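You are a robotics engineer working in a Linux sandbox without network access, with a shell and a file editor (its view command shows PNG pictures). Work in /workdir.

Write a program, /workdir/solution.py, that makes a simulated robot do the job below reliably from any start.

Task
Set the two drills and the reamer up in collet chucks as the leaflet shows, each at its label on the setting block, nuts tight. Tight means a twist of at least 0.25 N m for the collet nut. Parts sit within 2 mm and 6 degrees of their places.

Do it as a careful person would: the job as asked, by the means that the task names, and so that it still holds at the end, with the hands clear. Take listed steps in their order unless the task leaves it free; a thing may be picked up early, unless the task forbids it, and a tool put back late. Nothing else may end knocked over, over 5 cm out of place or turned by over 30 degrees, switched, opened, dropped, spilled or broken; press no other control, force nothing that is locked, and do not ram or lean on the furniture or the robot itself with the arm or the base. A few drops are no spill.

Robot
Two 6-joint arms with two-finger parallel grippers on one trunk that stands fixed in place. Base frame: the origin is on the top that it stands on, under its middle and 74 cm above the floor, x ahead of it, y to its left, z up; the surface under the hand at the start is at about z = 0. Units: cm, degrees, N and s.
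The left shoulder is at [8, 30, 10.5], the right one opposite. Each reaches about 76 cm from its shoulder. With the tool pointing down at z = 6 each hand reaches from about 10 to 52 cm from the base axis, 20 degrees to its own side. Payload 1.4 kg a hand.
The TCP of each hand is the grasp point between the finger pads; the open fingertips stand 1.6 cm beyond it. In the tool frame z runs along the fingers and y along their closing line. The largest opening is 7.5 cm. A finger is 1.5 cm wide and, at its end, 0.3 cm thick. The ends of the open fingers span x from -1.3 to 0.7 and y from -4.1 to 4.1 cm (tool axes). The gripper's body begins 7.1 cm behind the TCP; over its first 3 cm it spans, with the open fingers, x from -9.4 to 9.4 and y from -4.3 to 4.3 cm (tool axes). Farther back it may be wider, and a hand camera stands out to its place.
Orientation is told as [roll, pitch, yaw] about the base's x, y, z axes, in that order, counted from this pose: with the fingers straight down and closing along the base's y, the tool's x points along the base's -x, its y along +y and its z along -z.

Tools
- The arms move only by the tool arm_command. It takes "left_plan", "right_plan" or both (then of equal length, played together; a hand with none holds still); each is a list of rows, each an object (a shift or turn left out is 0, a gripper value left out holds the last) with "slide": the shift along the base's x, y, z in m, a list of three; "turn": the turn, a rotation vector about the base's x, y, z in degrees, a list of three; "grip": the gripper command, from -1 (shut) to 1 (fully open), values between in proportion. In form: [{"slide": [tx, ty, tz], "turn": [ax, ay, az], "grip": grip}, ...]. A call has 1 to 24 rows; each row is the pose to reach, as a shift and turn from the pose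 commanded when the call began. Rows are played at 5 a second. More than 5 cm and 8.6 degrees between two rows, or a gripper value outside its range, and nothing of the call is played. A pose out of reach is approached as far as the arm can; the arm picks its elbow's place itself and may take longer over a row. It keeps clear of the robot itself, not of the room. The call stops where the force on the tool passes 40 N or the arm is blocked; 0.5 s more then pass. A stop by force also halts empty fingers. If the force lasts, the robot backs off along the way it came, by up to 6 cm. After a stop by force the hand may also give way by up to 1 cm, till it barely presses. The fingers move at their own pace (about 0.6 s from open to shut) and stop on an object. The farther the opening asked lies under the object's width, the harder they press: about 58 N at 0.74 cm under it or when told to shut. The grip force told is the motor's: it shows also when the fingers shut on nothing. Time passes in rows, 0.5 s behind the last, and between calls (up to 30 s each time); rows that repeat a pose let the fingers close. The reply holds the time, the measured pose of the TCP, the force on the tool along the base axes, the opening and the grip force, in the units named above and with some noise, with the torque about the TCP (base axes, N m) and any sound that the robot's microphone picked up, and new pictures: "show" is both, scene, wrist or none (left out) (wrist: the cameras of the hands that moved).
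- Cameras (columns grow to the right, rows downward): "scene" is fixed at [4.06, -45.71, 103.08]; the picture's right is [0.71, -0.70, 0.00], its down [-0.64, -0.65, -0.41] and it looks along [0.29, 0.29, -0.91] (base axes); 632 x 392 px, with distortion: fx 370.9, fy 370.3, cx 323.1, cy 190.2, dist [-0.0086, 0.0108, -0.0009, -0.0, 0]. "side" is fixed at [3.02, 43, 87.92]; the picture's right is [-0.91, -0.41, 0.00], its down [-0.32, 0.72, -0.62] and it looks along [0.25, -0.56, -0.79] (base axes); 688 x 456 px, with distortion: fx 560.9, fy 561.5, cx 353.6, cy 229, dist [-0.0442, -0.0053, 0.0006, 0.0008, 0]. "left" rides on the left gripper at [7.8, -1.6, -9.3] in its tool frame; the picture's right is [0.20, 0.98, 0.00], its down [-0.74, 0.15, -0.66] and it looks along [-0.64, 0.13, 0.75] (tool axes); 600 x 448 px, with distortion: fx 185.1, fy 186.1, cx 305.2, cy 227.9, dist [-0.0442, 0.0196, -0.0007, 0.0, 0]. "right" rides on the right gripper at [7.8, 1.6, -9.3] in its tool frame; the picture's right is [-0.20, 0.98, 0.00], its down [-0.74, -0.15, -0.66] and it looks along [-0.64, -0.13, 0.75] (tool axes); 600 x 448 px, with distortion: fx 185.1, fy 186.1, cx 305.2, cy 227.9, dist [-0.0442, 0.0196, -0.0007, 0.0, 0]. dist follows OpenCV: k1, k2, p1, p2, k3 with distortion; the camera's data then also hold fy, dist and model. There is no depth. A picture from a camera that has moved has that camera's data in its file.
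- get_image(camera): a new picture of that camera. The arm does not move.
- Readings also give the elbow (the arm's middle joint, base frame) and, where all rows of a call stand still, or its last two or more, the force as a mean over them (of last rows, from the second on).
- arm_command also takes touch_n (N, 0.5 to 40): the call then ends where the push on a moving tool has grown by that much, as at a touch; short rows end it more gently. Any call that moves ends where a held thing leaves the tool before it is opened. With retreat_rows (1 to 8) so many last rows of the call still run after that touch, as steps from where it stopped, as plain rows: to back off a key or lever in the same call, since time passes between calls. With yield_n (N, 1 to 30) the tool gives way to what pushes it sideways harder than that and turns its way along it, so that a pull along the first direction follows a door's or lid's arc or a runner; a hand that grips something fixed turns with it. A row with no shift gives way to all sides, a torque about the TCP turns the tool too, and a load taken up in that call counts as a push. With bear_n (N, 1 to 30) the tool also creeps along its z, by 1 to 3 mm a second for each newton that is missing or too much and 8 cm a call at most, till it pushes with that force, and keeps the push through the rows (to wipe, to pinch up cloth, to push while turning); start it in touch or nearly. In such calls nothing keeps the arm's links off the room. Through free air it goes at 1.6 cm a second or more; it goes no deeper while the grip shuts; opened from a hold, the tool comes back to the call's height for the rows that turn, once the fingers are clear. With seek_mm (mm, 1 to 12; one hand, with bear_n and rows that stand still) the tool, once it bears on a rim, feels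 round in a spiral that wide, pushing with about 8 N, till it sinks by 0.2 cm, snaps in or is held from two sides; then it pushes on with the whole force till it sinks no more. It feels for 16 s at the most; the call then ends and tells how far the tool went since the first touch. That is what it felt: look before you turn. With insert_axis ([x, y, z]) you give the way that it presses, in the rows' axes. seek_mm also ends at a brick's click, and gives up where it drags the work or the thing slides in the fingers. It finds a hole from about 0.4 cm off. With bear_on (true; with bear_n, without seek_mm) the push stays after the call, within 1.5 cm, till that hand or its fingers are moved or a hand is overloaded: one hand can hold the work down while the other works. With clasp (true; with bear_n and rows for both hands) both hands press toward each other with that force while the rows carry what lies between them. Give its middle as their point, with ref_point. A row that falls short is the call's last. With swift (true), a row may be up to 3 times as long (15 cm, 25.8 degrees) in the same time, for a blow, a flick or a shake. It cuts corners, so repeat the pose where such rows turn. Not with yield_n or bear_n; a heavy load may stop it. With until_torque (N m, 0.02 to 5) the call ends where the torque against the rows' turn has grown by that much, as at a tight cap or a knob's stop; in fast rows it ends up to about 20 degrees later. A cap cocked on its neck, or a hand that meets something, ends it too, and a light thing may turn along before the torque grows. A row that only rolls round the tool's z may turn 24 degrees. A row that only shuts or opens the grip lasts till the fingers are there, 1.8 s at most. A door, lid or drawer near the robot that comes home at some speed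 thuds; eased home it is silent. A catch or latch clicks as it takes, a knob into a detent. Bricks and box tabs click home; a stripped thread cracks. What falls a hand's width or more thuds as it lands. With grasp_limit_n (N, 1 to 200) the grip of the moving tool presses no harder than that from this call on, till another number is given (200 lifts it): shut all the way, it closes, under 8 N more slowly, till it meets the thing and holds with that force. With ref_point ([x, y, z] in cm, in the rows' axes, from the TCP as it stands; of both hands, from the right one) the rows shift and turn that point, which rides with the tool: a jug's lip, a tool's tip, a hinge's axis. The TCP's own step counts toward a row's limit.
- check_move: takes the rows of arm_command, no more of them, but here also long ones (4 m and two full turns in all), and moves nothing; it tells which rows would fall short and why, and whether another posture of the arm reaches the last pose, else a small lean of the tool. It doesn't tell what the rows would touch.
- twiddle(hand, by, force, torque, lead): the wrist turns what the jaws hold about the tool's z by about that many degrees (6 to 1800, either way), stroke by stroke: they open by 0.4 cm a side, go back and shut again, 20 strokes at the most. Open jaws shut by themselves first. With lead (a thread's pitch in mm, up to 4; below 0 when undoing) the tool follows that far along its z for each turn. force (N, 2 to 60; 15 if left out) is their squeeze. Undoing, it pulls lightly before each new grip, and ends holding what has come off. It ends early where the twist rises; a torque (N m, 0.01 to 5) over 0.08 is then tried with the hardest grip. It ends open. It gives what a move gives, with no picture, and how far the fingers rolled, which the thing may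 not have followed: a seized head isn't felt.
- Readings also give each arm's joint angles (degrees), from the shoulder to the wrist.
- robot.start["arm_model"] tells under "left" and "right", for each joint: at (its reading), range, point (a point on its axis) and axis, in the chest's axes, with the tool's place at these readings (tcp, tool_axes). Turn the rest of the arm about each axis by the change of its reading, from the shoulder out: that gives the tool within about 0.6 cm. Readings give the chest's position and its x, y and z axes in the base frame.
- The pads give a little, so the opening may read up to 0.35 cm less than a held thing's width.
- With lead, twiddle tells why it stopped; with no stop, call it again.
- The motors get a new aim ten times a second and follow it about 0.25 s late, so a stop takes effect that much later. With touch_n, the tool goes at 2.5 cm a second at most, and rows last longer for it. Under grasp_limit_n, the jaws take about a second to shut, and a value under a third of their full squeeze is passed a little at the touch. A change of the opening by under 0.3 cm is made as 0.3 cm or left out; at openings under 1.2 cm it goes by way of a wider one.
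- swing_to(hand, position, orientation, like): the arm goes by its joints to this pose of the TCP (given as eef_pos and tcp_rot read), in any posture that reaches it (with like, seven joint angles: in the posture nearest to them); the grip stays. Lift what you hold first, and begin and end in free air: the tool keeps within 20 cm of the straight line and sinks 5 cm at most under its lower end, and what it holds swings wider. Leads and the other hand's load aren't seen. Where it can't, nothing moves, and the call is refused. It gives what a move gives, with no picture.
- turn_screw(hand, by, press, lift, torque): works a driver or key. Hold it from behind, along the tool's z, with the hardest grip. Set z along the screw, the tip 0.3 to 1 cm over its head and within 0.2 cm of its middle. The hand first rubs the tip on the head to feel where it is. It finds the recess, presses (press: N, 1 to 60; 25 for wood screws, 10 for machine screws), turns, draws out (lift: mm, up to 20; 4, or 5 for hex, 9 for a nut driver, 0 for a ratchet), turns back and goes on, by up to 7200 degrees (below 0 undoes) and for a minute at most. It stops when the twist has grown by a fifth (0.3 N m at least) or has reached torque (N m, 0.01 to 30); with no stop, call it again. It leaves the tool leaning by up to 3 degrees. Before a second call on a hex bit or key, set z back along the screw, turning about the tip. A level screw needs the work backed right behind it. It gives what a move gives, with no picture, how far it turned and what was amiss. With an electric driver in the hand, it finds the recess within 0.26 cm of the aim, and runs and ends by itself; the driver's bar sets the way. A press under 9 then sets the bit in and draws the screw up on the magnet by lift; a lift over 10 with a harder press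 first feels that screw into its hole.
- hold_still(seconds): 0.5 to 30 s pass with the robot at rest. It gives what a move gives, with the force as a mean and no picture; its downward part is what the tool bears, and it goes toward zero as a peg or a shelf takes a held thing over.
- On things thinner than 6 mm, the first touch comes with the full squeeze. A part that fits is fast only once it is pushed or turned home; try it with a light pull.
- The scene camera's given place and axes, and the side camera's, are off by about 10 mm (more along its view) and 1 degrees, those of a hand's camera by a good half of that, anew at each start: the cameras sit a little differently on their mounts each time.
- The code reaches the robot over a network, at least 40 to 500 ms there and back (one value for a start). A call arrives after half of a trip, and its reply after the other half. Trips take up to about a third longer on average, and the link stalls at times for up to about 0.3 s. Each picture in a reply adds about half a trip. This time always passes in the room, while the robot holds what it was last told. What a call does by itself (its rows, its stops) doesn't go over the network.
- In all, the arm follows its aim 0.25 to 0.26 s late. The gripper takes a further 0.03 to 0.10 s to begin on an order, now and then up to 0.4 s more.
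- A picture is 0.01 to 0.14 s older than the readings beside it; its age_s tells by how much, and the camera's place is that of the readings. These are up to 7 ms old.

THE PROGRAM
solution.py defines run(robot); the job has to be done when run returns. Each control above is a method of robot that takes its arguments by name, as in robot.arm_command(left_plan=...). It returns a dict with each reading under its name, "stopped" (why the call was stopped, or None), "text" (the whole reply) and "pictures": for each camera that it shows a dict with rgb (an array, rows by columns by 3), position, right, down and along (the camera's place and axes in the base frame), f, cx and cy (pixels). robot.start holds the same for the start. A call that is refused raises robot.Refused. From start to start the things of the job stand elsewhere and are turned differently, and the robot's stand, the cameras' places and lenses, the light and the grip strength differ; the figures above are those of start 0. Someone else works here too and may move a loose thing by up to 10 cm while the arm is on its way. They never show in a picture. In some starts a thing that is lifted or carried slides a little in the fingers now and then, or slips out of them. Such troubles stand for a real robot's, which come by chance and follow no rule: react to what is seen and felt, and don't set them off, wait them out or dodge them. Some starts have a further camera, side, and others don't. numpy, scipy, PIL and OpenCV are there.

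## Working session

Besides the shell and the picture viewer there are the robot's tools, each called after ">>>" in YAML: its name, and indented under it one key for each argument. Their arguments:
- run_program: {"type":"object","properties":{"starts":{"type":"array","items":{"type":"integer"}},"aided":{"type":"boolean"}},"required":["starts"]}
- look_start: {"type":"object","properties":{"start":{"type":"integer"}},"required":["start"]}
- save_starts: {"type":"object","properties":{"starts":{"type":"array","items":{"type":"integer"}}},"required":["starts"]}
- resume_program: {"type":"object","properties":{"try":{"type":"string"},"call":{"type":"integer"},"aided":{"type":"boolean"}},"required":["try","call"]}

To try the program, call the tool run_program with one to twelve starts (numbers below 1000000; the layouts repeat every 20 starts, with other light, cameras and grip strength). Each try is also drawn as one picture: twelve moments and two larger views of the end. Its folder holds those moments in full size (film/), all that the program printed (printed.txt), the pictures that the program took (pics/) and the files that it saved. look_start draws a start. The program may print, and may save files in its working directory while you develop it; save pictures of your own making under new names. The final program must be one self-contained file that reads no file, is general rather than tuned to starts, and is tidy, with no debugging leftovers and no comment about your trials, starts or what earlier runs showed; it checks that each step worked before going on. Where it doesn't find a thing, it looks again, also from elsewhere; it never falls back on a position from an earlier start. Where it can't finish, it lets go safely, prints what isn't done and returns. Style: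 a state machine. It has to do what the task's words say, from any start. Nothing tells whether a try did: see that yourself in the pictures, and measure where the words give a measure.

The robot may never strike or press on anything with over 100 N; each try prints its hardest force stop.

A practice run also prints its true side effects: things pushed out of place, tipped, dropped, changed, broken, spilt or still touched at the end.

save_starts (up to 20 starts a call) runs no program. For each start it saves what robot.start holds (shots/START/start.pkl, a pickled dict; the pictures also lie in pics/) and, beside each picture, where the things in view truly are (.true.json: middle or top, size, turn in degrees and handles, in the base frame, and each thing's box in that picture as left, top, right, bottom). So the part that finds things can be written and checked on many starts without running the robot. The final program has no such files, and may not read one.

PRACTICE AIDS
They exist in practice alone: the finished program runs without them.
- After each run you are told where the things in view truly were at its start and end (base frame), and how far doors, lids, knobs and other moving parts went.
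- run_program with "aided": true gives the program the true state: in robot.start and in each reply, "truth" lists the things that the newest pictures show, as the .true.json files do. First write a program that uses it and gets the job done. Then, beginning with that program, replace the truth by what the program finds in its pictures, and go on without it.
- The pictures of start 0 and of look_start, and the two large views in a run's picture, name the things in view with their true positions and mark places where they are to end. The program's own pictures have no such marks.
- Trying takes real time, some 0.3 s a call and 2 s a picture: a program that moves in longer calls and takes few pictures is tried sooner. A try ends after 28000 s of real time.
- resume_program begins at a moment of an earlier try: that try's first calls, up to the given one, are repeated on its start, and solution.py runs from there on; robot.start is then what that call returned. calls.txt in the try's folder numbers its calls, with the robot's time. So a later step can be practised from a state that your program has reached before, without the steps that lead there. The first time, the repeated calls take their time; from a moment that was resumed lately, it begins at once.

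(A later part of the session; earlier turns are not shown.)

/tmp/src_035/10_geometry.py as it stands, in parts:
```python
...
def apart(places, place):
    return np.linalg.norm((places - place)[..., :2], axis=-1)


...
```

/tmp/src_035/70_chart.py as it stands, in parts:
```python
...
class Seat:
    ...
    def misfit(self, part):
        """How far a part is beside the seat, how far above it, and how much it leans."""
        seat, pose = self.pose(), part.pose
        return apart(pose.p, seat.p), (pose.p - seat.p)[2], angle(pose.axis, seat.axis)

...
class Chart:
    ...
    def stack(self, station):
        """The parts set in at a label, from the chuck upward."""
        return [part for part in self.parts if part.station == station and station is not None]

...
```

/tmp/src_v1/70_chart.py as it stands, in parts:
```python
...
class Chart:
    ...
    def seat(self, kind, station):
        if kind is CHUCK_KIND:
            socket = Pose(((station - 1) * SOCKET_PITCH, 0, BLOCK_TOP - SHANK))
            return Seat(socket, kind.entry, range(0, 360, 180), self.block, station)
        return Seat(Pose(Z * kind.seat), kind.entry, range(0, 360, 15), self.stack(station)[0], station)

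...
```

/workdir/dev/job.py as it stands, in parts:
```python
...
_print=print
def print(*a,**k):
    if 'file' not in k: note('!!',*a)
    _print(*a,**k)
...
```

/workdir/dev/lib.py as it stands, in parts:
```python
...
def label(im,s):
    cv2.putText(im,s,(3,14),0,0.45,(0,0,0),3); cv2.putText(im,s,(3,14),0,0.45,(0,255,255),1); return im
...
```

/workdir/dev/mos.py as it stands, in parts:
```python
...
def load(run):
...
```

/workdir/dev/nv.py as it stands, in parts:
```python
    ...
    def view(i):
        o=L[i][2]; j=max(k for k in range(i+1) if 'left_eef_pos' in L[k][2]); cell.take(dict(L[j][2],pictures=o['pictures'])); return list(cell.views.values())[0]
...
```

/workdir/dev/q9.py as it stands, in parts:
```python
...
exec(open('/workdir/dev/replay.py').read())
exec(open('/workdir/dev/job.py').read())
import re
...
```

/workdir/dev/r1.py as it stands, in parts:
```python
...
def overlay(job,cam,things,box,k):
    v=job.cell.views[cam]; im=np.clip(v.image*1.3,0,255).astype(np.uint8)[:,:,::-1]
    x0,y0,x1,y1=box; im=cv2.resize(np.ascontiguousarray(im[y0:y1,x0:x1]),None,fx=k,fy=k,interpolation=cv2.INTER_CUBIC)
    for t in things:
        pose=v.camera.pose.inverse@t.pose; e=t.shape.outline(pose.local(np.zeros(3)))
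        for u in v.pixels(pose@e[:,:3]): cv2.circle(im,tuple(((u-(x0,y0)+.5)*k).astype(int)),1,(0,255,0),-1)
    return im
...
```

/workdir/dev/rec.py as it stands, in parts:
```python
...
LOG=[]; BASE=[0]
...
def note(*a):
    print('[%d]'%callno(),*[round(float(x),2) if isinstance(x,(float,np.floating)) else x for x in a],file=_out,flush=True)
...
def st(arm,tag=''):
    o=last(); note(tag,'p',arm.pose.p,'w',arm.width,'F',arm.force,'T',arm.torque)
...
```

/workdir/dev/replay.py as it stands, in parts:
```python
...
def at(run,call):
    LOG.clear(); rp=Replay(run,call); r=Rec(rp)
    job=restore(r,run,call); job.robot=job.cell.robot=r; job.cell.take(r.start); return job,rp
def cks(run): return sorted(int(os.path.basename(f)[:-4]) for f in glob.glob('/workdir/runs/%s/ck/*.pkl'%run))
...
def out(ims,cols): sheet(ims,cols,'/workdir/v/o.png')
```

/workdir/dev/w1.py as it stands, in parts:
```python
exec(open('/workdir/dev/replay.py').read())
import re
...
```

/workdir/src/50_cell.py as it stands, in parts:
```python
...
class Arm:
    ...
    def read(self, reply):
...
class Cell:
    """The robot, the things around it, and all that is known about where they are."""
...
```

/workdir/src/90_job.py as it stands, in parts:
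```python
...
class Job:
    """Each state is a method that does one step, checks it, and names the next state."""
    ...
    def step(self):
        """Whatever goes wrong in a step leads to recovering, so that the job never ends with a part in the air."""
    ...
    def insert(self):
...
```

```bash
cd /workdir && grep "plan right reamer\|plan right twist\|plan right spot\|plan left" runs/035_start402/notes.txt | sed -e 's/  */ /g' | cut -c1-170; python3 - <<'E'
import sys; sys.path.insert(0,'dev')
from mos import *
L=load('035_start402')
for i in range(92,126):
    n,k,o=L[i]
    if n!='arm_command' or 'right_plan' not in k: continue
    r=k['right_plan']; t=[x for x in o.get('truth') or [] if x['name']=='reamer']
    print(i,len(r),np.round(np.array(r[-1]['slide'])*100,2),np.round(r[-1]['turn'],1),{a:b for a,b in k.items() if a not in('right_plan','show')},o['right_eef_pos'],o['right_tcp_rot'],o['right_joint angles'],t and (t[0]['centre'],t[0]['tilt']),'STOP' if o['stopped'] else '')
E
python3 dev/mos.py 035_start402 4 1.5 100:150,80,450,330 101:150,80,450,330 102:150,80,450,330 103:150,80,450,330 110:150,80,450,330 111:150,80,450,330 112:150,80,450,330 113:150,80,450,330
```

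```text
[83] plan right reamer [ 66.5 -21.95 5.52] yaw -0.0 tilt 0.1 true-est [-0.1 -0.75 0.18] yaw -32.0 tilt 0 -> 2 pitch 53 tilt 53
[163] plan right reamer [ 43.05 -42.04 0.52] yaw 97.5 tilt 90.0 true-est [-0.15 -0.46 -0.02] yaw -82.0 tilt 90 -> None pitch -75 tilt 15
[173] plan right reamer [ 22.28 -37.97 0.49] yaw 0.1 tilt 89.0 true-est [ 0.22 -0.33 0.01] yaw 180.0 tilt 90 -> 2 pitch 53 tilt 36
[210] plan right twist drill [ 61.12 -18.88 5.55] yaw -0.1 tilt 0.2 true-est [ 0.08 -0.62 0.15] yaw -32.0 tilt 0 -> 1 pitch 35 tilt 35
[249] plan right twist drill [ 32.43 -26.57 0.41] yaw 74.8 tilt 90.0 true-est [-0.03 -0.53 -0.01] yaw 75.0 tilt 90 -> None pitch -75 tilt 15
[258] plan right twist drill [ 29.87 -30.05 0.39] yaw 135.2 tilt 89.6 true-est [-0.07 -0.55 0.01] yaw 135.0 tilt 90 -> 1 pitch 60 tilt 30
[330] plan right spot drill [ 71.71 -25.37 5.57] yaw -0.2 tilt 0.2 true-est [-0.01 -0.63 0.13] yaw -32.0 tilt 0 -> 0 pitch 60 tilt 60
94 3 [ 0.2  -0.05 -0.47] [ 0.9 -1.5 -0.9] {} [48.71, -25.0, 18.49] [-4.8, -53.9, 13.3] [6.9, -2.4, 0.0, 107.9, 20.4, 89.6, -3.8] ([48.3, -25.0, 16.9], 1) 
96 4 [-0.39 -0.15 -0.45] [-0.1  2.  -1.3] {} [48.42, -25.25, 18.17] [-4.3, -52.1, 11.6] [6.9, -1.9, 0.0, 106.9, 22.8, 90.7, -2.8] ([47.9, -25.3, 16.6], 1) 
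98 3 [-0.05  0.13 -0.25] [ 0.   0.2 -0.2] {} [48.26, -25.13, 17.84] [-4.3, -51.8, 11.6] [7.2, -1.9, 0.0, 107.4, 22.6, 90.9, -2.7] ([47.8, -25.2, 16.3], 1) 
100 3 [0.13 0.06 0.12] [ 0.1 -0.1 -0.3] {} [48.41, -25.03, 17.95] [-3.9, -51.9, 11.0] [7.4, -1.7, 0.0, 107.0, 22.6, 91.0, -2.2] ([47.9, -25.1, 16.4], 1) 
102 6 [ 0.01 -0.06 -1.01] [-0.1  0.1 -0.3] {'touch_n': 7} [48.59, -25.05, 17.55] [-4.3, -52.9, 10.8] [7.5, -1.8, 0.0, 108.7, 20.1, 91.6, -2.0] ([48.1, -25.0, 16.0], 3) STOP
104 3 [-0.01 -0.    1.  ] [-0.  0. -0.] {} [48.49, -25.11, 18.29] [-4.3, -52.4, 10.7] [7.4, -1.8, 0.0, 106.7, 22.6, 91.6, -2.0] ([47.9, -25.1, 16.7], 4) 
106 3 [ 0.03 -0.09  0.31] [ 0.4 -2.5 -0.3] {} [48.5, -25.14, 18.6] [-4.4, -54.7, 10.8] [7.3, -3.3, 0.0, 108.9, 19.6, 91.6, -2.0] ([48.0, -25.0, 17.0], 1) 
108 3 [ 0.06 -0.11 -0.44] [ 0.3 -0.1 -0.6] {} [48.49, -25.19, 18.29] [-4.1, -54.7, 10.2] [7.3, -3.3, 0.0, 109.7, 18.9, 91.7, -1.7] ([48.0, -25.0, 16.7], 1) 
110 3 [ 0.08 -0.11 -0.26] [ 0.1 -0.  -0.4] {} [48.56, -25.38, 17.98] [-3.8, -54.8, 9.6] [7.0, -3.2, 0.0, 110.3, 18.0, 91.7, -1.5] ([48.1, -25.2, 16.5], 1) 
112 6 [ 0.    0.09 -0.97] [-0.  0. -0.] {'touch_n': 7} [49.02, -25.3, 17.66] [-4.4, -56.4, 9.6] [7.3, -3.1, 0.0, 112.1, 14.6, 92.4, -1.3] ([48.6, -25.3, 16.2], 0) 
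114 3 [-0. -0.  1.] [-0.  0. -0.] {} [48.6, -25.38, 17.94] [-4.2, -54.9, 9.5] [7.3, -3.2, 0.0, 110.4, 17.8, 92.4, -1.3] ([48.1, -25.4, 16.4], 1) 
116 4 [-0.05  0.2   0.59] [0.3 0.  0.7] {} [48.62, -25.09, 18.57] [-3.6, -54.7, 9.5] [7.4, -3.1, 0.0, 108.7, 19.5, 91.9, -1.2] ([48.2, -25.1, 17.0], 1) 
118 3 [-0.06 -0.   -0.48] [-0.  -0.2  0.2] {} [48.45, -25.05, 18.05] [-3.0, -54.7, 9.4] [7.3, -3.3, 0.0, 110.1, 18.4, 91.3, -1.2] ([48.0, -25.0, 16.5], 2) 
120 3 [ 0.11 -0.14 -0.03] [-0.3 -0.2 -0.3] {} [48.58, -25.2, 17.98] [-3.8, -55.1, 9.6] [7.3, -3.3, 0.0, 110.5, 17.7, 91.9, -1.3] ([48.1, -25.2, 16.4], 1) 
122 6 [-0.02  0.01 -0.98] [0.  0.2 0. ] {'touch_n': 7} [48.86, -25.18, 17.65] [-3.9, -56.1, 9.7] [7.3, -3.2, 0.0, 111.9, 15.2, 91.9, -1.4] ([48.4, -25.1, 16.2], 0) 
124 2 [ 0. -0. -0.] [ 0. -0.  0.] {'bear_n': 6, 'seek_mm': 4, 'insert_axis': [-0.002662622917933262, -0.03739116344588432, -0.9992971586747172]} [48.93, -24.83, 17.51] [-6.7, -60.7, 10.6] [9.0, -5.4, 0.0, 117.8, 6.9, 95.3, -0.8] ([48.7, -25.0, 16.2], 3) 
```

View /workdir/v/o.png

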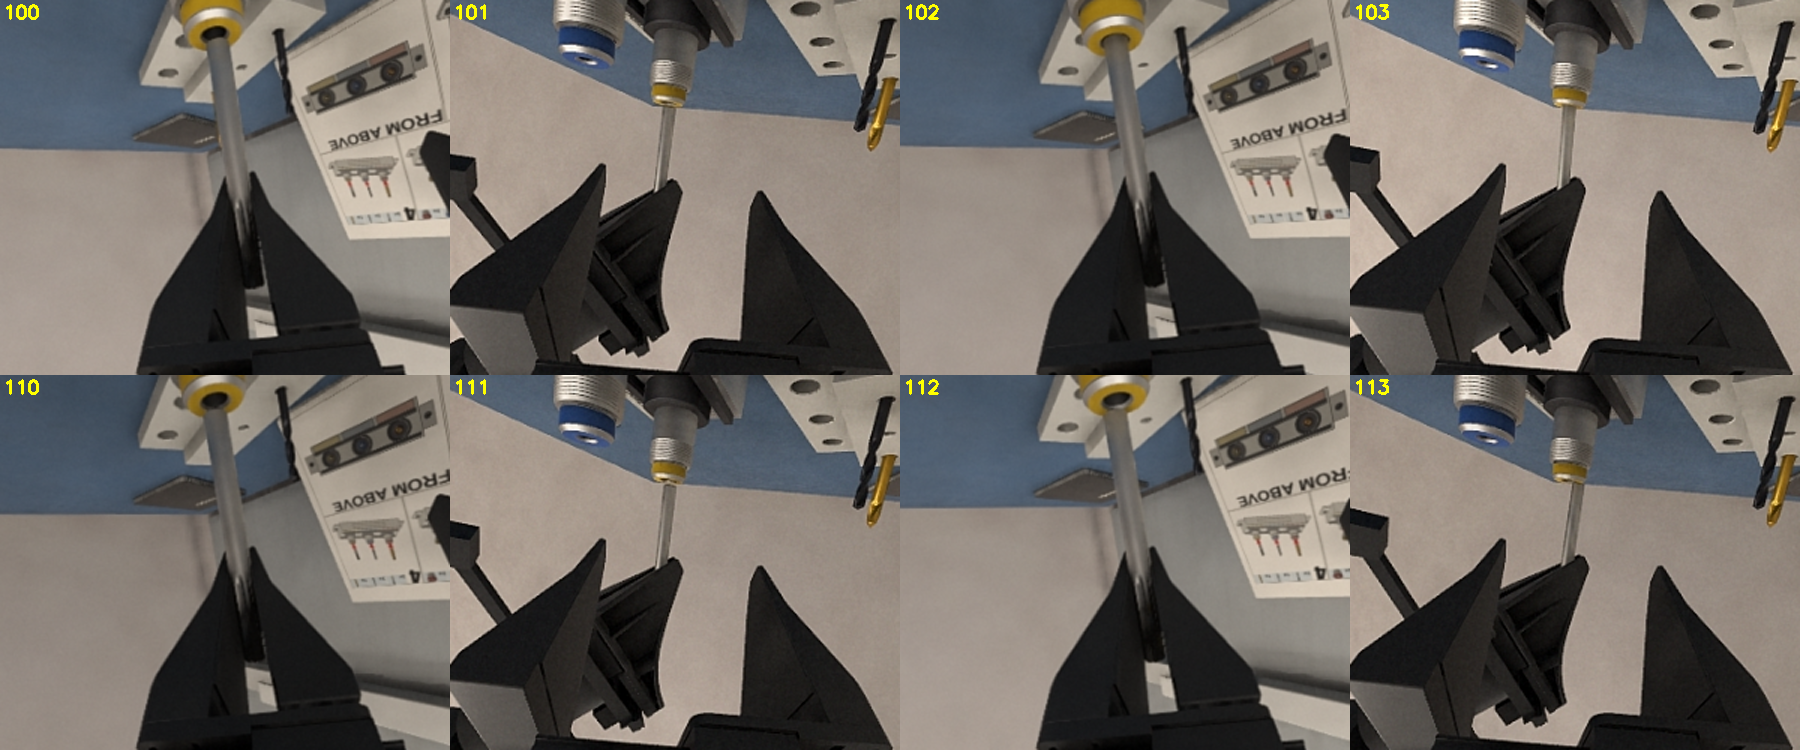

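```bash
cd /workdir && cat dev/lib.py | head -60; cat src/30_vision.py src/40_belief.py
```

```text
# loads src/*.py into this namespace + debug helpers
import os; os.environ['OPENBLAS_NUM_THREADS']='1'
import glob as _g, sys, pickle, time
for _f in sorted(_g.glob('/workdir/src/*.py')):
    exec(compile(open(_f).read(), _f, 'exec'))
sys.path.insert(0,'/workdir/dev')
from mos import load, sheet
np.set_printoptions(precision=2, suppress=True, linewidth=200)
class Fake:
    def __init__(self, start): self.start = start
def overlay(cell, view, things, k=2, crop=None, pad=25):
    im = np.clip(view.image*1.25,0,255).astype(np.uint8)[:, :, ::-1]
    allu=[]
    pts=[]
    for t in things:
        P = view.camera.pose.inverse @ t.pose
        e = t.shape.outline(P.local(np.zeros(3)))
        e = e[view.frames(P @ e[:, :3])]
        if not len(e): continue
        h = cell.hidden(view.camera, t.pose @ e[:, :3], [t])
        for s in getattr(t.shape,'solids',[]): h |= s.hides(P.local(np.zeros(3)), e[:, :3], -0.07)
        u = view.pixels(P @ e[~h, :3]); pts.append(u)
        u2 = view.pixels(P @ (e[~h, :3]+0.01*e[~h,3:6])); 
        if crop is t: allu.append(view.pixels(P @ e[:, :3]))
    x0=y0=0
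    if allu:
        a=np.vstack(allu); c=(a.min(0)+a.max(0))/2; r=(a.max(0)-a.min(0)).max()/2+pad
        x0,y0=(c-r).astype(int); n=int(2*r)
        im=cv2.copyMakeBorder(im,400,400,400,400,0)[y0+400:y0+400+n,x0+400:x0+400+n]
        k=k/n
    im = cv2.resize(im, None, fx=k, fy=k, interpolation=cv2.INTER_CUBIC)
    for u in pts:
        for x, y in u: cv2.circle(im, (int(((x-x0+.5)*k-.5)*8), int(((y-y0+.5)*k-.5)*8)), 9, (0,255,0), -1, cv2.LINE_AA, 3)
    return im
def label(im,s):
    cv2.putText(im,s,(3,14),0,0.45,(0,0,0),3); cv2.putText(im,s,(3,14),0,0.45,(0,255,255),1); return im
SHAPES={'collet chuck':CHUCK,'collet nut':NUT,'large collet':COLLETS[0],'small collet':COLLETS[1],'medium collet':COLLETS[2],'spot drill':TOOLS[0],'twist drill':TOOLS[1],'reamer':TOOLS[2],'chuck stand':CHUCK_STAND,'drill stand':TOOL_STAND,'leaflet':LEAFLET}
def truth_of(log):
    T={}
    for n,k,o in log:
        for t in o.get('truth',[]): T[(t['name'],tuple(t['centre']))]=t
    return list(T.values())
def true_pose(t):
    s=SHAPES[t['name']]
    return Pose(np.array(t['centre'])-Z*(s.height/2 if s is not NUT else 1.3), about(Z,t['yaw']))
# ---------------------------------------------------------------- pictures

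def grid(xs, ys, step):
    ticks = (np.arange(low, high + 1e-6, step) for low, high in (xs, ys))
    return np.stack(np.meshgrid(*ticks, [0.0]), -1).reshape(-1, 3)


class View:
    """One picture with its lens; the colours are scaled by those of the bench top."""
    BENCH = vec(78, 95, 115)

    def __init__(self, camera, picture, posture):
        self.camera, self.posture, self.eye = camera, posture, camera.pose.p
        self.size = vec(*np.shape(picture['rgb'])[1::-1])
        self.focal = vec(picture['f'], picture.get('fy', picture['f']))
        self.middle = vec(picture['cx'], picture['cy'])
        self.dist = np.array(picture.get('dist', np.zeros(5)), float)
        self.image = np.asarray(picture['rgb'], np.float32)
        points = camera.pose.local(grid((0, 56), (-66, 50), 1.0))
        colours = sample(self.image, self.pixels(points[self.frames(points)])) + 1
        self.bench_share = (colours[:, 2] > 1.13 * colours[:, 0] + 1).sum() / len(points)
        self.image *= (self.BENCH / self.bench_colour(colours)).astype(np.float32)
        self.blurs = {0: self.image}

    def bench_colour(self, colours):
        """The bluest wide patch of the bench in view; failing that, what this camera saw before."""
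        if len(colours) > 300:
            blueness = np.log(colours[:, 2] / colours[:, 0])
            top = np.percentile(blueness, 85)
            if self.camera.bench is None or top > np.log(self.camera.bench[2] / self.camera.bench[0]) - 0.1:
                self.camera.bench = np.median(colours[np.abs(blueness - top + 0.03) < 0.08], 0)
        return self.BENCH if self.camera.bench is None else self.camera.bench

    def tint_maps(self, shaded):
        """How well each pixel passes for each tint, from -1 to 1; where shaded, dark means darker."""
        red, green, blue = np.log((self.blurred(0.6) + 4) / (self.BENCH + 4).astype(np.float32)).transpose(2, 0, 1)
        light, warm = (red + green + blue) / 3, red - blue
        black, neutral = np.tanh((-0.9 - light) / 0.15), np.tanh((warm - 0.13) / 0.06)
        solid = np.maximum(np.tanh((np.abs(warm) - 0.15) / 0.06), black)
        dark = np.maximum(black, np.minimum(neutral, np.tanh((-0.3 * shaded - light) / (0.2 + 0.15 * shaded))))
        return np.stack([-solid, solid, solid, np.minimum(neutral, np.tanh((light - 0.05) / 0.15)), dark,
                         np.tanh((red - green - 0.3 * (green - blue) - 0.35) / 0.08), np.tanh((-warm - 0.13) / 0.06),
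                         np.tanh((green - blue - 0.47) / 0.1)])

    def blurred(self, sigma):
        if sigma not in self.blurs:
            self.blurs[sigma] = cv2.GaussianBlur(self.image, (0, 0), sigma)
        return self.blurs[sigma]

    def pixels(self, points):
        """Where points given in the camera's frame appear."""
        depth = np.maximum(points[..., 2], 0.01)
        x, y = np.clip(points[..., 0] / depth, -4, 4), np.clip(points[..., 1] / depth, -4, 4)
        k1, k2, p1, p2, k3 = self.dist
        r = x * x + y * y
        bent = np.minimum(r, 4.5)
        scale = 1 + bent * (k1 + bent * (k2 + bent * k3))
        return np.stack([x * scale + 2 * p1 * x * y + p2 * (r + 2 * x * x),
                         y * scale + p1 * (r + 2 * y * y) + 2 * p2 * x * y], -1) * self.focal + self.middle

    def values(self, image, points):
        """What an image laid over this picture holds at points of the base frame."""
        return sample(image, self.pixels(self.camera.pose.local(points)))

    def frames(self, points, border=4):
        """Which points given in the camera's frame fall inside the picture."""
        uv = self.pixels(points)
        ahead = (points[..., 2] > 2) & (np.abs(points[..., :2]).max(-1) < 2 * points[..., 2])
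        return ahead & (uv > border).all(-1) & (uv < self.size - 1 - border).all(-1)

    def ends(self):
        """Where the lines of sight through every fourth pixel meet the bench."""
        pose = self.camera.pose
        rays = self.rays(grid((1.5, self.size[0]), (1.5, self.size[1]), 4)[:, :2]) @ pose.R.T
        return pose.p + rays * (pose.p[2] / np.maximum(-rays[:, 2], 0.1))[:, None]

    def spread(self, values, grow):
        """A picture of values that are given for every fourth pixel, with the high ones grown."""
        small = values.astype(np.float32).reshape(int((self.size[1] + 2.5) / 4), -1)
        return cv2.dilate(cv2.resize(small, tuple(self.size.astype(int))), np.ones((grow, grow)))

    def rays(self, uv):
        matrix = np.array([[self.focal[0], 0, self.middle[0]], [0, self.focal[1], self.middle[1]], [0, 0, 1]])
        flat = cv2.undistortPointsIter(np.asarray(uv, float).reshape(-1, 1, 2), matrix, self.dist,
                                       None, None, (3, 30, 1e-5))[:, 0]
        return np.c_[flat, np.ones(len(flat))]


def sample(image, uv):
    """The image's values at any array of pixel places."""
    flat = np.asarray(uv, np.float32).reshape(-1, 2)
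    rows = np.resize(flat, (len(flat) // 1024 + 1, 1024, 2))
    values = cv2.remap(image, rows, None, cv2.INTER_LINEAR, borderMode=cv2.BORDER_REPLICATE)
    return values.reshape(-1, *image.shape[2:])[:len(flat)].reshape(uv.shape[:-1] + image.shape[2:])


def contrast(step, change):
    """How well colour steps across edges agree with the expected change."""
    signed = np.maximum(np.einsum('...c,...c', step, change), 0)
    return np.where(change.any(-1), signed, np.sqrt(np.einsum('...c,...c', step, step)))


@dataclass
class Fit:
    """A shape laid over a picture."""
    pose: Pose                 # of the shape, in the camera's frame
    offset: np.ndarray         # from the expected pose, in units of its uncertainty
    information: np.ndarray    # what the edges tell about that offset
    support: float             # the share of its outline that lies on edges
    length: float              # of the outline in view, in pixels


def merit(fit):
    return fit.support - 0.004 * fit.offset @ fit.offset if fit else 0.0


class Aligner:
    """Fits a shape's outline to a picture, starting from an uncertain pose."""
    SWELL = 0.35

    def __init__(self, view, shape, pose, spread, hidden):
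        self.view, self.shape, self.pose, self.spread, self.hidden = view, shape, pose, spread, hidden

    def placed(self, offset):
        return self.pose.nudged(self.spread @ offset)

    def seen_edges(self, pose):
        edges = self.shape.outline(pose.local(np.zeros(3)))
        edges = edges[self.view.frames(pose @ edges[:, :3])]
        return edges[~self.hidden(pose, edges[:, :3])] if len(edges) else edges

    def project(self, pose, edges):
        """Pixels, outward normals, pixels per cm along the edge, and pixel motion per offset."""
        steps = np.concatenate([np.zeros((1, len(edges), 3)), edges[None, :, 3:6],
                                np.broadcast_to(np.eye(3)[:, None], (3, len(edges), 3))])
        uv = self.view.pixels(pose @ (edges[:, :3] + 0.01 * steps))
        along, slide = (uv[1] - uv[0]) * 100, (uv[2:] - uv[0]).transpose(1, 2, 0) * 100
        scale = np.linalg.norm(along, axis=1) + 1e-9
        normals = np.c_[-along[:, 1], along[:, 0]] / scale[:, None]
        motion = np.concatenate([slide, np.cross(edges[:, None, :3], slide)], 2) @ self.spread
        return uv[0], normals, scale, motion

    def search(self, edges, doubt, keep):
        """The most promising offsets, by sampling from coarse to fine."""
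        edges = edges[::len(edges) // 130 + 1]
        uv, normals, _, motion = self.project(self.pose, edges)
        across = np.einsum('nk,nkj->nj', normals, motion)
        rng = np.random.default_rng(0)
        offsets = rng.standard_normal((int(np.clip(30 * doubt ** 2, 200, 2500)), 6)) * 1.3
        offsets[0] = 0
        for blur in [b for b in (3, 2) if doubt > 2 * b] + [1.2, 1.2]:
            places = uv + np.einsum('nkj,sj->snk', motion, offsets)
            image = self.view.blurred(blur)
            step = contrast(sample(image, places + normals * blur) - sample(image, places - normals * blur),
                            edges[:, 6:])
            score = (step / (step + 10)).mean(1) - 0.003 * (offsets ** 2).sum(1)
            best = []
            for i in np.argsort(-score)[:300]:
                if all(np.abs(across @ (offsets[i] - other)).mean() > 0.6 * blur for other in best):
                    best.append(offsets[i])
                    if len(best) == 10:
                        break
            local = np.linalg.cholesky(np.linalg.inv(np.eye(6) + across.T @ across / len(uv) / (0.5 * blur) ** 2))
            offsets = np.vstack([best, np.repeat(best, 50, 0) + rng.standard_normal((50 * len(best), 6)) @ local.T])
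        return best[:keep]

    def nearest_edges(self, uv, normals, change, sigma):
        """For each point the distance to the likeliest edge along its normal, and that edge's weight."""
        reach = int(max(5 * sigma, 5)) + 2
        steps = np.arange(-reach, reach + 1) * 0.5
        places = uv[:, None] + steps[:, None] * normals[:, None]
        along = (normals[:, ::-1] * (1, -1))[:, None]
        profile = sample(self.view.image, np.stack([places - along, places, places + along])).mean(0)
        slope = contrast(profile[:, 2:] - profile[:, :-2], change[:, None])
        before, peak, after, steps = slope[:, :-2], slope[:, 1:-1], slope[:, 2:], steps[2:-2]
        score = ((peak >= before) & (peak > after)) * peak / (peak + 12) * np.exp(-0.5 * (steps / sigma) ** 2)
        at = np.arange(len(uv)), score.argmax(1)
        before, peak, after = before[at], peak[at], after[at]
        distance = steps[at[1]] + np.clip(0.25 * (before - after) / np.minimum(before - 2 * peak + after, -1e-6), -1, 1)
        return distance, (score[at] > 0) * peak ** 2 / (peak ** 2 + 40)

    def refine(self, offset, sigmas):
        """Pull the outline onto the edges. It may also swell as a whole, since blur shifts them."""
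        edges = self.seen_edges(self.placed(offset))
        if len(edges) < 8:
            return None
        state = np.r_[offset, 0]
        for sigma in sigmas:
            pose = self.placed(state[:6])
            uv, normals, _, motion = self.project(pose, edges)
            pixels_per_cm = np.median(self.view.focal[0] / (pose @ edges[:, :3])[:, 2])
            sigma = np.hypot(sigma, 0.05 * pixels_per_cm)
            distance, weight = self.nearest_edges(uv + normals * state[6] * self.SWELL, normals, edges[:, 6:], sigma)
            gaps = np.linalg.norm(np.diff(uv, axis=0), axis=1)
            span = np.minimum(np.minimum(np.r_[gaps, 6], np.r_[6, gaps]), 6) + 0.01
            weight = weight / (1 + (distance / (0.7 * sigma)) ** 2) ** 2
            trust = weight * span / max(12, span.sum() / 40) / 0.25 ** 2
            across = np.c_[np.einsum('nk,nkj->nj', normals, motion), np.full(len(uv), self.SWELL)]
            told = across.T @ (across * trust[:, None])
            state = state + np.linalg.solve(told + np.eye(7), across.T @ (trust * distance) - state)
        information = told[:6, :6] - np.outer(told[6, :6], told[6, :6]) / (told[6, 6] + 1)
        return Fit(self.placed(state[:6]), state[:6], information, (weight @ span) / span.sum(), span.sum())

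    def run(self, tries=3):
        edges = self.seen_edges(self.pose)
        if len(edges) < 8:
            return None
        _, normals, _, motion = self.project(self.pose, edges)
        doubt = np.sqrt((np.einsum('nk,nkj->nj', normals, motion) ** 2).sum(1).mean())
        starts = self.search(edges, doubt, tries) if doubt > 1.0 else [np.zeros(6)]
        fits = [self.refine(start, (2, 1.5, 1.2, 1, 1)) for start in starts]
        return max(filter(None, fits), key=merit, default=None)


# ---------------------------------------------------------------- what is believed about the cell

def spread_of(shift, turn):
    """Standard deviations of a pose: cm and degrees, one number or three each."""
    return np.r_[np.broadcast_to(shift, 3), np.broadcast_to(turn, 3) * DEG]


def doubt(shape, R, shift, turn, spin=0.0, pivot=None):
    """The spread of a shape's pose: along and about its carrier's axes, and about its own axis."""
    turns = np.c_[R.T * turn, Z * spin] * DEG
    turns[2] *= not shape.lathed
    return np.block([[R.T * shift, skew(shape.centre if pivot is None else pivot) @ turns], [np.zeros((3, 3)), turns]])


class Filter:
    """One Kalman filter over the errors of the arms, the cameras and every thing's pose."""

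    def __init__(self):
        self.covariance = np.zeros((0, 0))
        self.members = []

    def enrol(self, member, deviations):
        start = len(self.covariance)
        member.slot = slice(start, start + len(deviations))
        self.covariance = np.pad(self.covariance, (0, len(deviations)))
        self.members.append(member)
        self.reset(member.slot, deviations)

    def reset(self, slot, deviations, kept=0.0):
        self.covariance[slot] *= kept
        self.covariance[:, slot] *= kept
        self.loosen(slot, np.asarray(deviations) * np.sqrt(1 - kept * kept))

    def loosen(self, slot, deviations):
        deviations = np.diag(deviations) if np.ndim(deviations) == 1 else deviations
        self.covariance[slot, slot] += deviations @ deviations.T

    @contextmanager
    def supposing(self):
        """Whatever is taken in meanwhile is forgotten afterwards."""
        covariance, states = self.covariance.copy(), [dict(vars(member)) for member in self.members]
        yield
        self.covariance = covariance
        for member, state in zip(self.members, states):
            vars(member).update(state)

    def blank(self):
        return np.zeros((6, len(self.covariance)))

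    def spread(self, jacobian):
        return np.linalg.cholesky(jacobian @ self.covariance @ jacobian.T + np.diag([1e-6] * 3 + [1e-8] * 3))

    def absorb(self, jacobian, spread, fit):
        gain = np.linalg.solve(spread, jacobian @ self.covariance).T
        self.covariance -= gain @ (np.eye(6) - np.linalg.inv(np.eye(6) + fit.information)) @ gain.T
        self.correct(gain @ fit.offset)

    def correct(self, correction):
        for member in self.members:
            member.correct(correction[member.slot])


class Thing:
    """A rigid thing, placed in the base frame or carried by an arm."""

    def __init__(self, kalman, name, shape, placement, deviations, carrier=None):
        self.kalman, self.name, self.shape = kalman, name, shape
        self.placement, self.carrier = placement, carrier
        kalman.enrol(self, deviations)

    @property
    def pose(self):
        return self.carrier.pose @ self.placement if self.carrier else self.placement

    @property
    def centre(self):
        return self.pose @ self.shape.centre

    def put(self, placement, deviations, carrier=None):
        self.placement, self.carrier = placement, carrier
        self.kalman.reset(self.slot, deviations)

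    def change(self, step):
        """Move the belief by a pose given in its own axes; the doubt keeps its directions."""
        matrix, covariance = step.inverse.twists(), self.kalman.covariance
        covariance[self.slot] = matrix @ covariance[self.slot]
        covariance[:, self.slot] = covariance[:, self.slot] @ matrix.T
        self.placement = self.placement @ step

    def correct(self, twist):
        self.placement = self.placement.nudged(twist)

    def jacobian(self):
        matrix = self.carrier.jacobian() if self.carrier else self.kalman.blank()
        matrix[:, self.slot] = self.pose.twists()
        return matrix


class Camera(Thing):
    def __init__(self, kalman, name, placement, deviations, carrier=None):
        super().__init__(kalman, name, None, placement, deviations, carrier)
        self.bench = None


class Linkage:
    """Where a hand truly is, given its joint readings: a shifted foot, offsets, sag and play."""
    SAG = vec(0, 0.3, 0, -0.35, -0.3, -0.08)
    SAG_FREE = vec(0, 0, 100, 70, 90, 0)
    PLAY = vec(0.13, 0.1, 0.1, 0.14, 0.14, 0.16)

    def __init__(self, kalman, side):
        self.kalman, self.side = kalman, side
        self.errors = np.r_[np.zeros(12), self.SAG, np.zeros(6)]
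        self.q = self.pose = None
        kalman.enrol(self, np.r_[spread_of((0.7, 0.5, 0.25), (0.4, 0.7, 0.3)),
                                 0.7, 0.7, 0.7, 1.6, 1.6, 1.6, np.full(6, 0.15), self.PLAY])

    def solve(self, q):
        e = self.errors
        tool, places, axes = chain(self.side, q + e[6:12] + e[12:18] * (q - self.SAG_FREE) * DEG + e[18:])
        base = Pose(foot(self.side) + e[:3], rotation(e[3:6])) @ Pose(-foot(self.side))
        return base @ tool, base @ places, axes @ base.R.T

    def move_to(self, q, play=None):
        if self.q is not None and np.abs(q - self.q).max() > 0.05:
            kept = 0.8 * np.exp(-np.abs(q - self.q).max() / 20)
            self.kalman.reset(slice(self.slot.stop - 6, self.slot.stop), self.PLAY, kept)
            play = self.errors[18:] * kept if play is None else play
        if play is not None:
            self.errors = np.r_[self.errors[:18], play]
        self.q = q
        self.correct(0)

    def correct(self, step):
        self.errors = self.errors + step
        self.pose, self.places, self.axes = self.solve(self.q)

    def jacobian(self):
        joints = np.vstack([np.cross(self.places, self.axes).T, self.axes.T]) * DEG
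        matrix = self.kalman.blank()
        matrix[:, self.slot] = np.hstack([Pose(foot(self.side)).twists(), joints,
                                          joints * (self.q - self.SAG_FREE) * DEG, joints])
        return matrix

    def joints_for(self, tool):
        """The joint readings at which the hand truly has this pose, or None."""
        e = self.errors
        base = Pose(foot(self.side) + e[:3], rotation(e[3:6])) @ Pose(-foot(self.side))
        q = joints_for(self.side, base.inverse @ tool)
        if q is None:
            return None
        return q - e[6:12] - e[12:18] * (q - e[6:12] - self.SAG_FREE) * DEG - e[18:]
```

```bash
cd /workdir && cat > dev/li.py <<'E'
# li.py RUN call : overlays at the end of each line_up / depth of an INSERT step
exec(open('/workdir/dev/replay.py').read())
exec(open('/workdir/dev/job.py').read().replace("note(","(lambda *a:0)("))
run,call=sys.argv[1],int(sys.argv[2])
job,rp=at(run,max(c for c in cks(run) if c<=call)); ims=[]
_ss=Job.see_seat; V=[None]
def ss(s): V[0]=_ss(s); return V[0]
Job.see_seat=ss
_m=Cell.measure; ML=[]
def m(s,view,thing,least=0.5):
    f=_m(s,view,thing,least); ML.append('%s:%s=%s'%(view.camera.name[0],thing.name[:6],'%.2f'%f.support if f else '-')); return f
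Cell.measure=m
def shot(s,tag):
    mv=s.move; st=s.chart.stack(mv.seat.station)
    tr={t['name']:t for t in LOG[-1][2].get('truth') or [] if apart(np.array(t['centre']),mv.seat.place)<2.5}
    _print(tag,rp.i,'misfit',np.round(mv.seat.misfit(mv.part),2),*['| %s T %s'%(p.name,np.round(np.array(tr[n]['centre'])-p.centre,2)) for p in [mv.part,*st] for n in tr if n.endswith(p.name)],file=_out)
    _print('    ',*ML[-14:],file=_out)
    for v in V[0]:
        ims.append(label(overlay(s.cell,v,[mv.part,*st],k=440,crop=st[-1],pad=14),'%s %d'%(tag,rp.i)))
_lu=Job.line_up
def lu(s): _lu(s); shot(s,'lined')
Job.line_up=lu
try: job.step()
except Stop as e: print(e)
out(ims[:8],4)
E
python3 dev/li.py 035_start402 94 2>&1 | cut -c1-220
```

```text
Traceback (most recent call last):
  File "/workdir/dev/li.py", line 23, in <module>
    try: job.step()
         ~~~~~~~~^^
  File "<string>", line 71, in _stepping
  File "<string>", line 70, in last
IndexError: list index out of range
```

View /workdir/v/o.png

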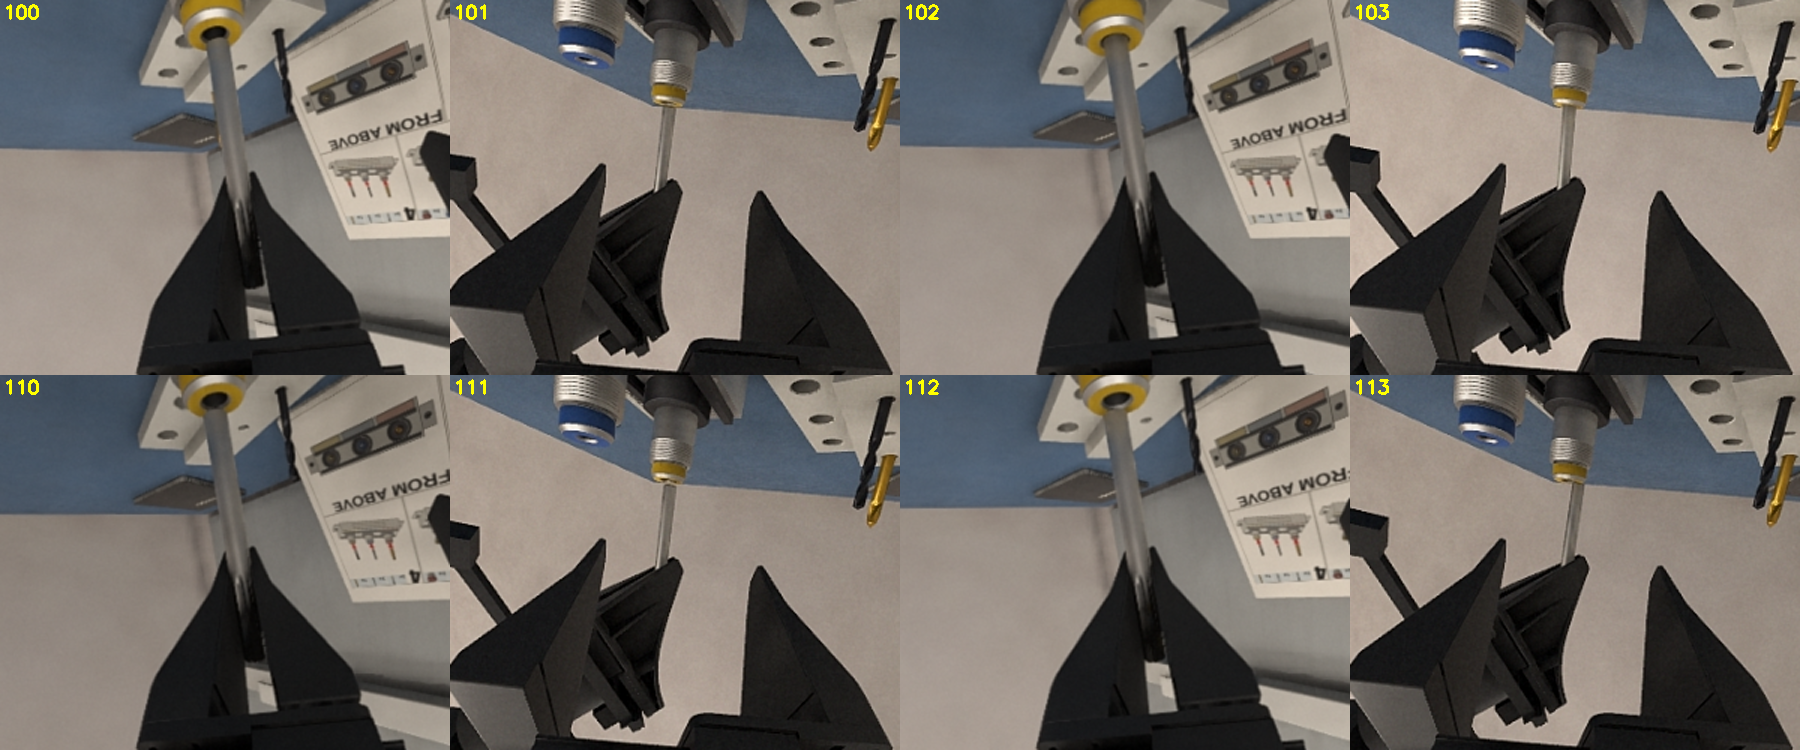

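```bash
cd /workdir && sed -i '/dev\/job.py/d; s/_print(/print(/g' dev/li.py && python3 dev/li.py 035_start402 94 2>&1 | cut -c1-220
```

```text
lined 101 misfit [0.08 4.81 0.19] | reamer T [ 0.01 -0.65 -0.03] | chuck T [-0.19 -0.61 -0.02] | medium collet T [-0.12 -0.63  0.01]
     r:hand=0.89 r:block=0.86 r:tool s=0.84 r:chuck =- l:hand=0.74 l:block=0.57 l:chuck =- l:tool s=- r:chuck=0.57 r:medium=0.72 l:chuck=- l:medium=0.52 r:reamer=0.67 l:reamer=0.85
[102]    stopped: stopped in row 6 (right hand): the force on the tool changed by as much as was asked; the 
lined 111 misfit [0.08 4.77 0.03] | reamer T [ 0.19 -0.59  0.01] | chuck T [-0.19 -0.6  -0.01] | medium collet T [-0.11 -0.62  0.01]
     r:hand=0.89 r:block=0.85 r:tool s=0.83 r:chuck =- l:hand=0.75 l:block=0.64 l:chuck =- l:tool s=- r:chuck=0.61 r:medium=0.69 l:chuck=- l:medium=0.45 r:reamer=0.73 l:reamer=0.90
lined 121 misfit [0.04 4.78 0.2 ] | reamer T [ 0.16 -0.63  0.01] | chuck T [-0.19 -0.57 -0.01] | medium collet T [-0.11 -0.58  0.01]
     r:hand=0.89 r:block=0.92 r:tool s=0.80 r:chuck =- l:hand=0.75 l:block=0.65 l:chuck =- l:tool s=- r:chuck=0.64 r:medium=0.70 l:chuck=- l:medium=0.47 r:reamer=0.71 l:reamer=0.90
lined 135 misfit [0.1  4.93 0.27] | reamer T [ 0.17 -0.53 -0.23] | chuck T [-0.21 -0.56 -0.  ] | medium collet T [-0.11 -0.56  0.  ]
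     r:hand=0.89 r:block=0.85 r:tool s=0.81 r:chuck =- l:hand=0.79 l:block=0.62 l:chuck =- l:tool s=- r:chuck=0.65 r:medium=0.64 l:chuck=- l:medium=0.49 r:reamer=0.69 l:reamer=0.87
insert: the reamer does not go in
```

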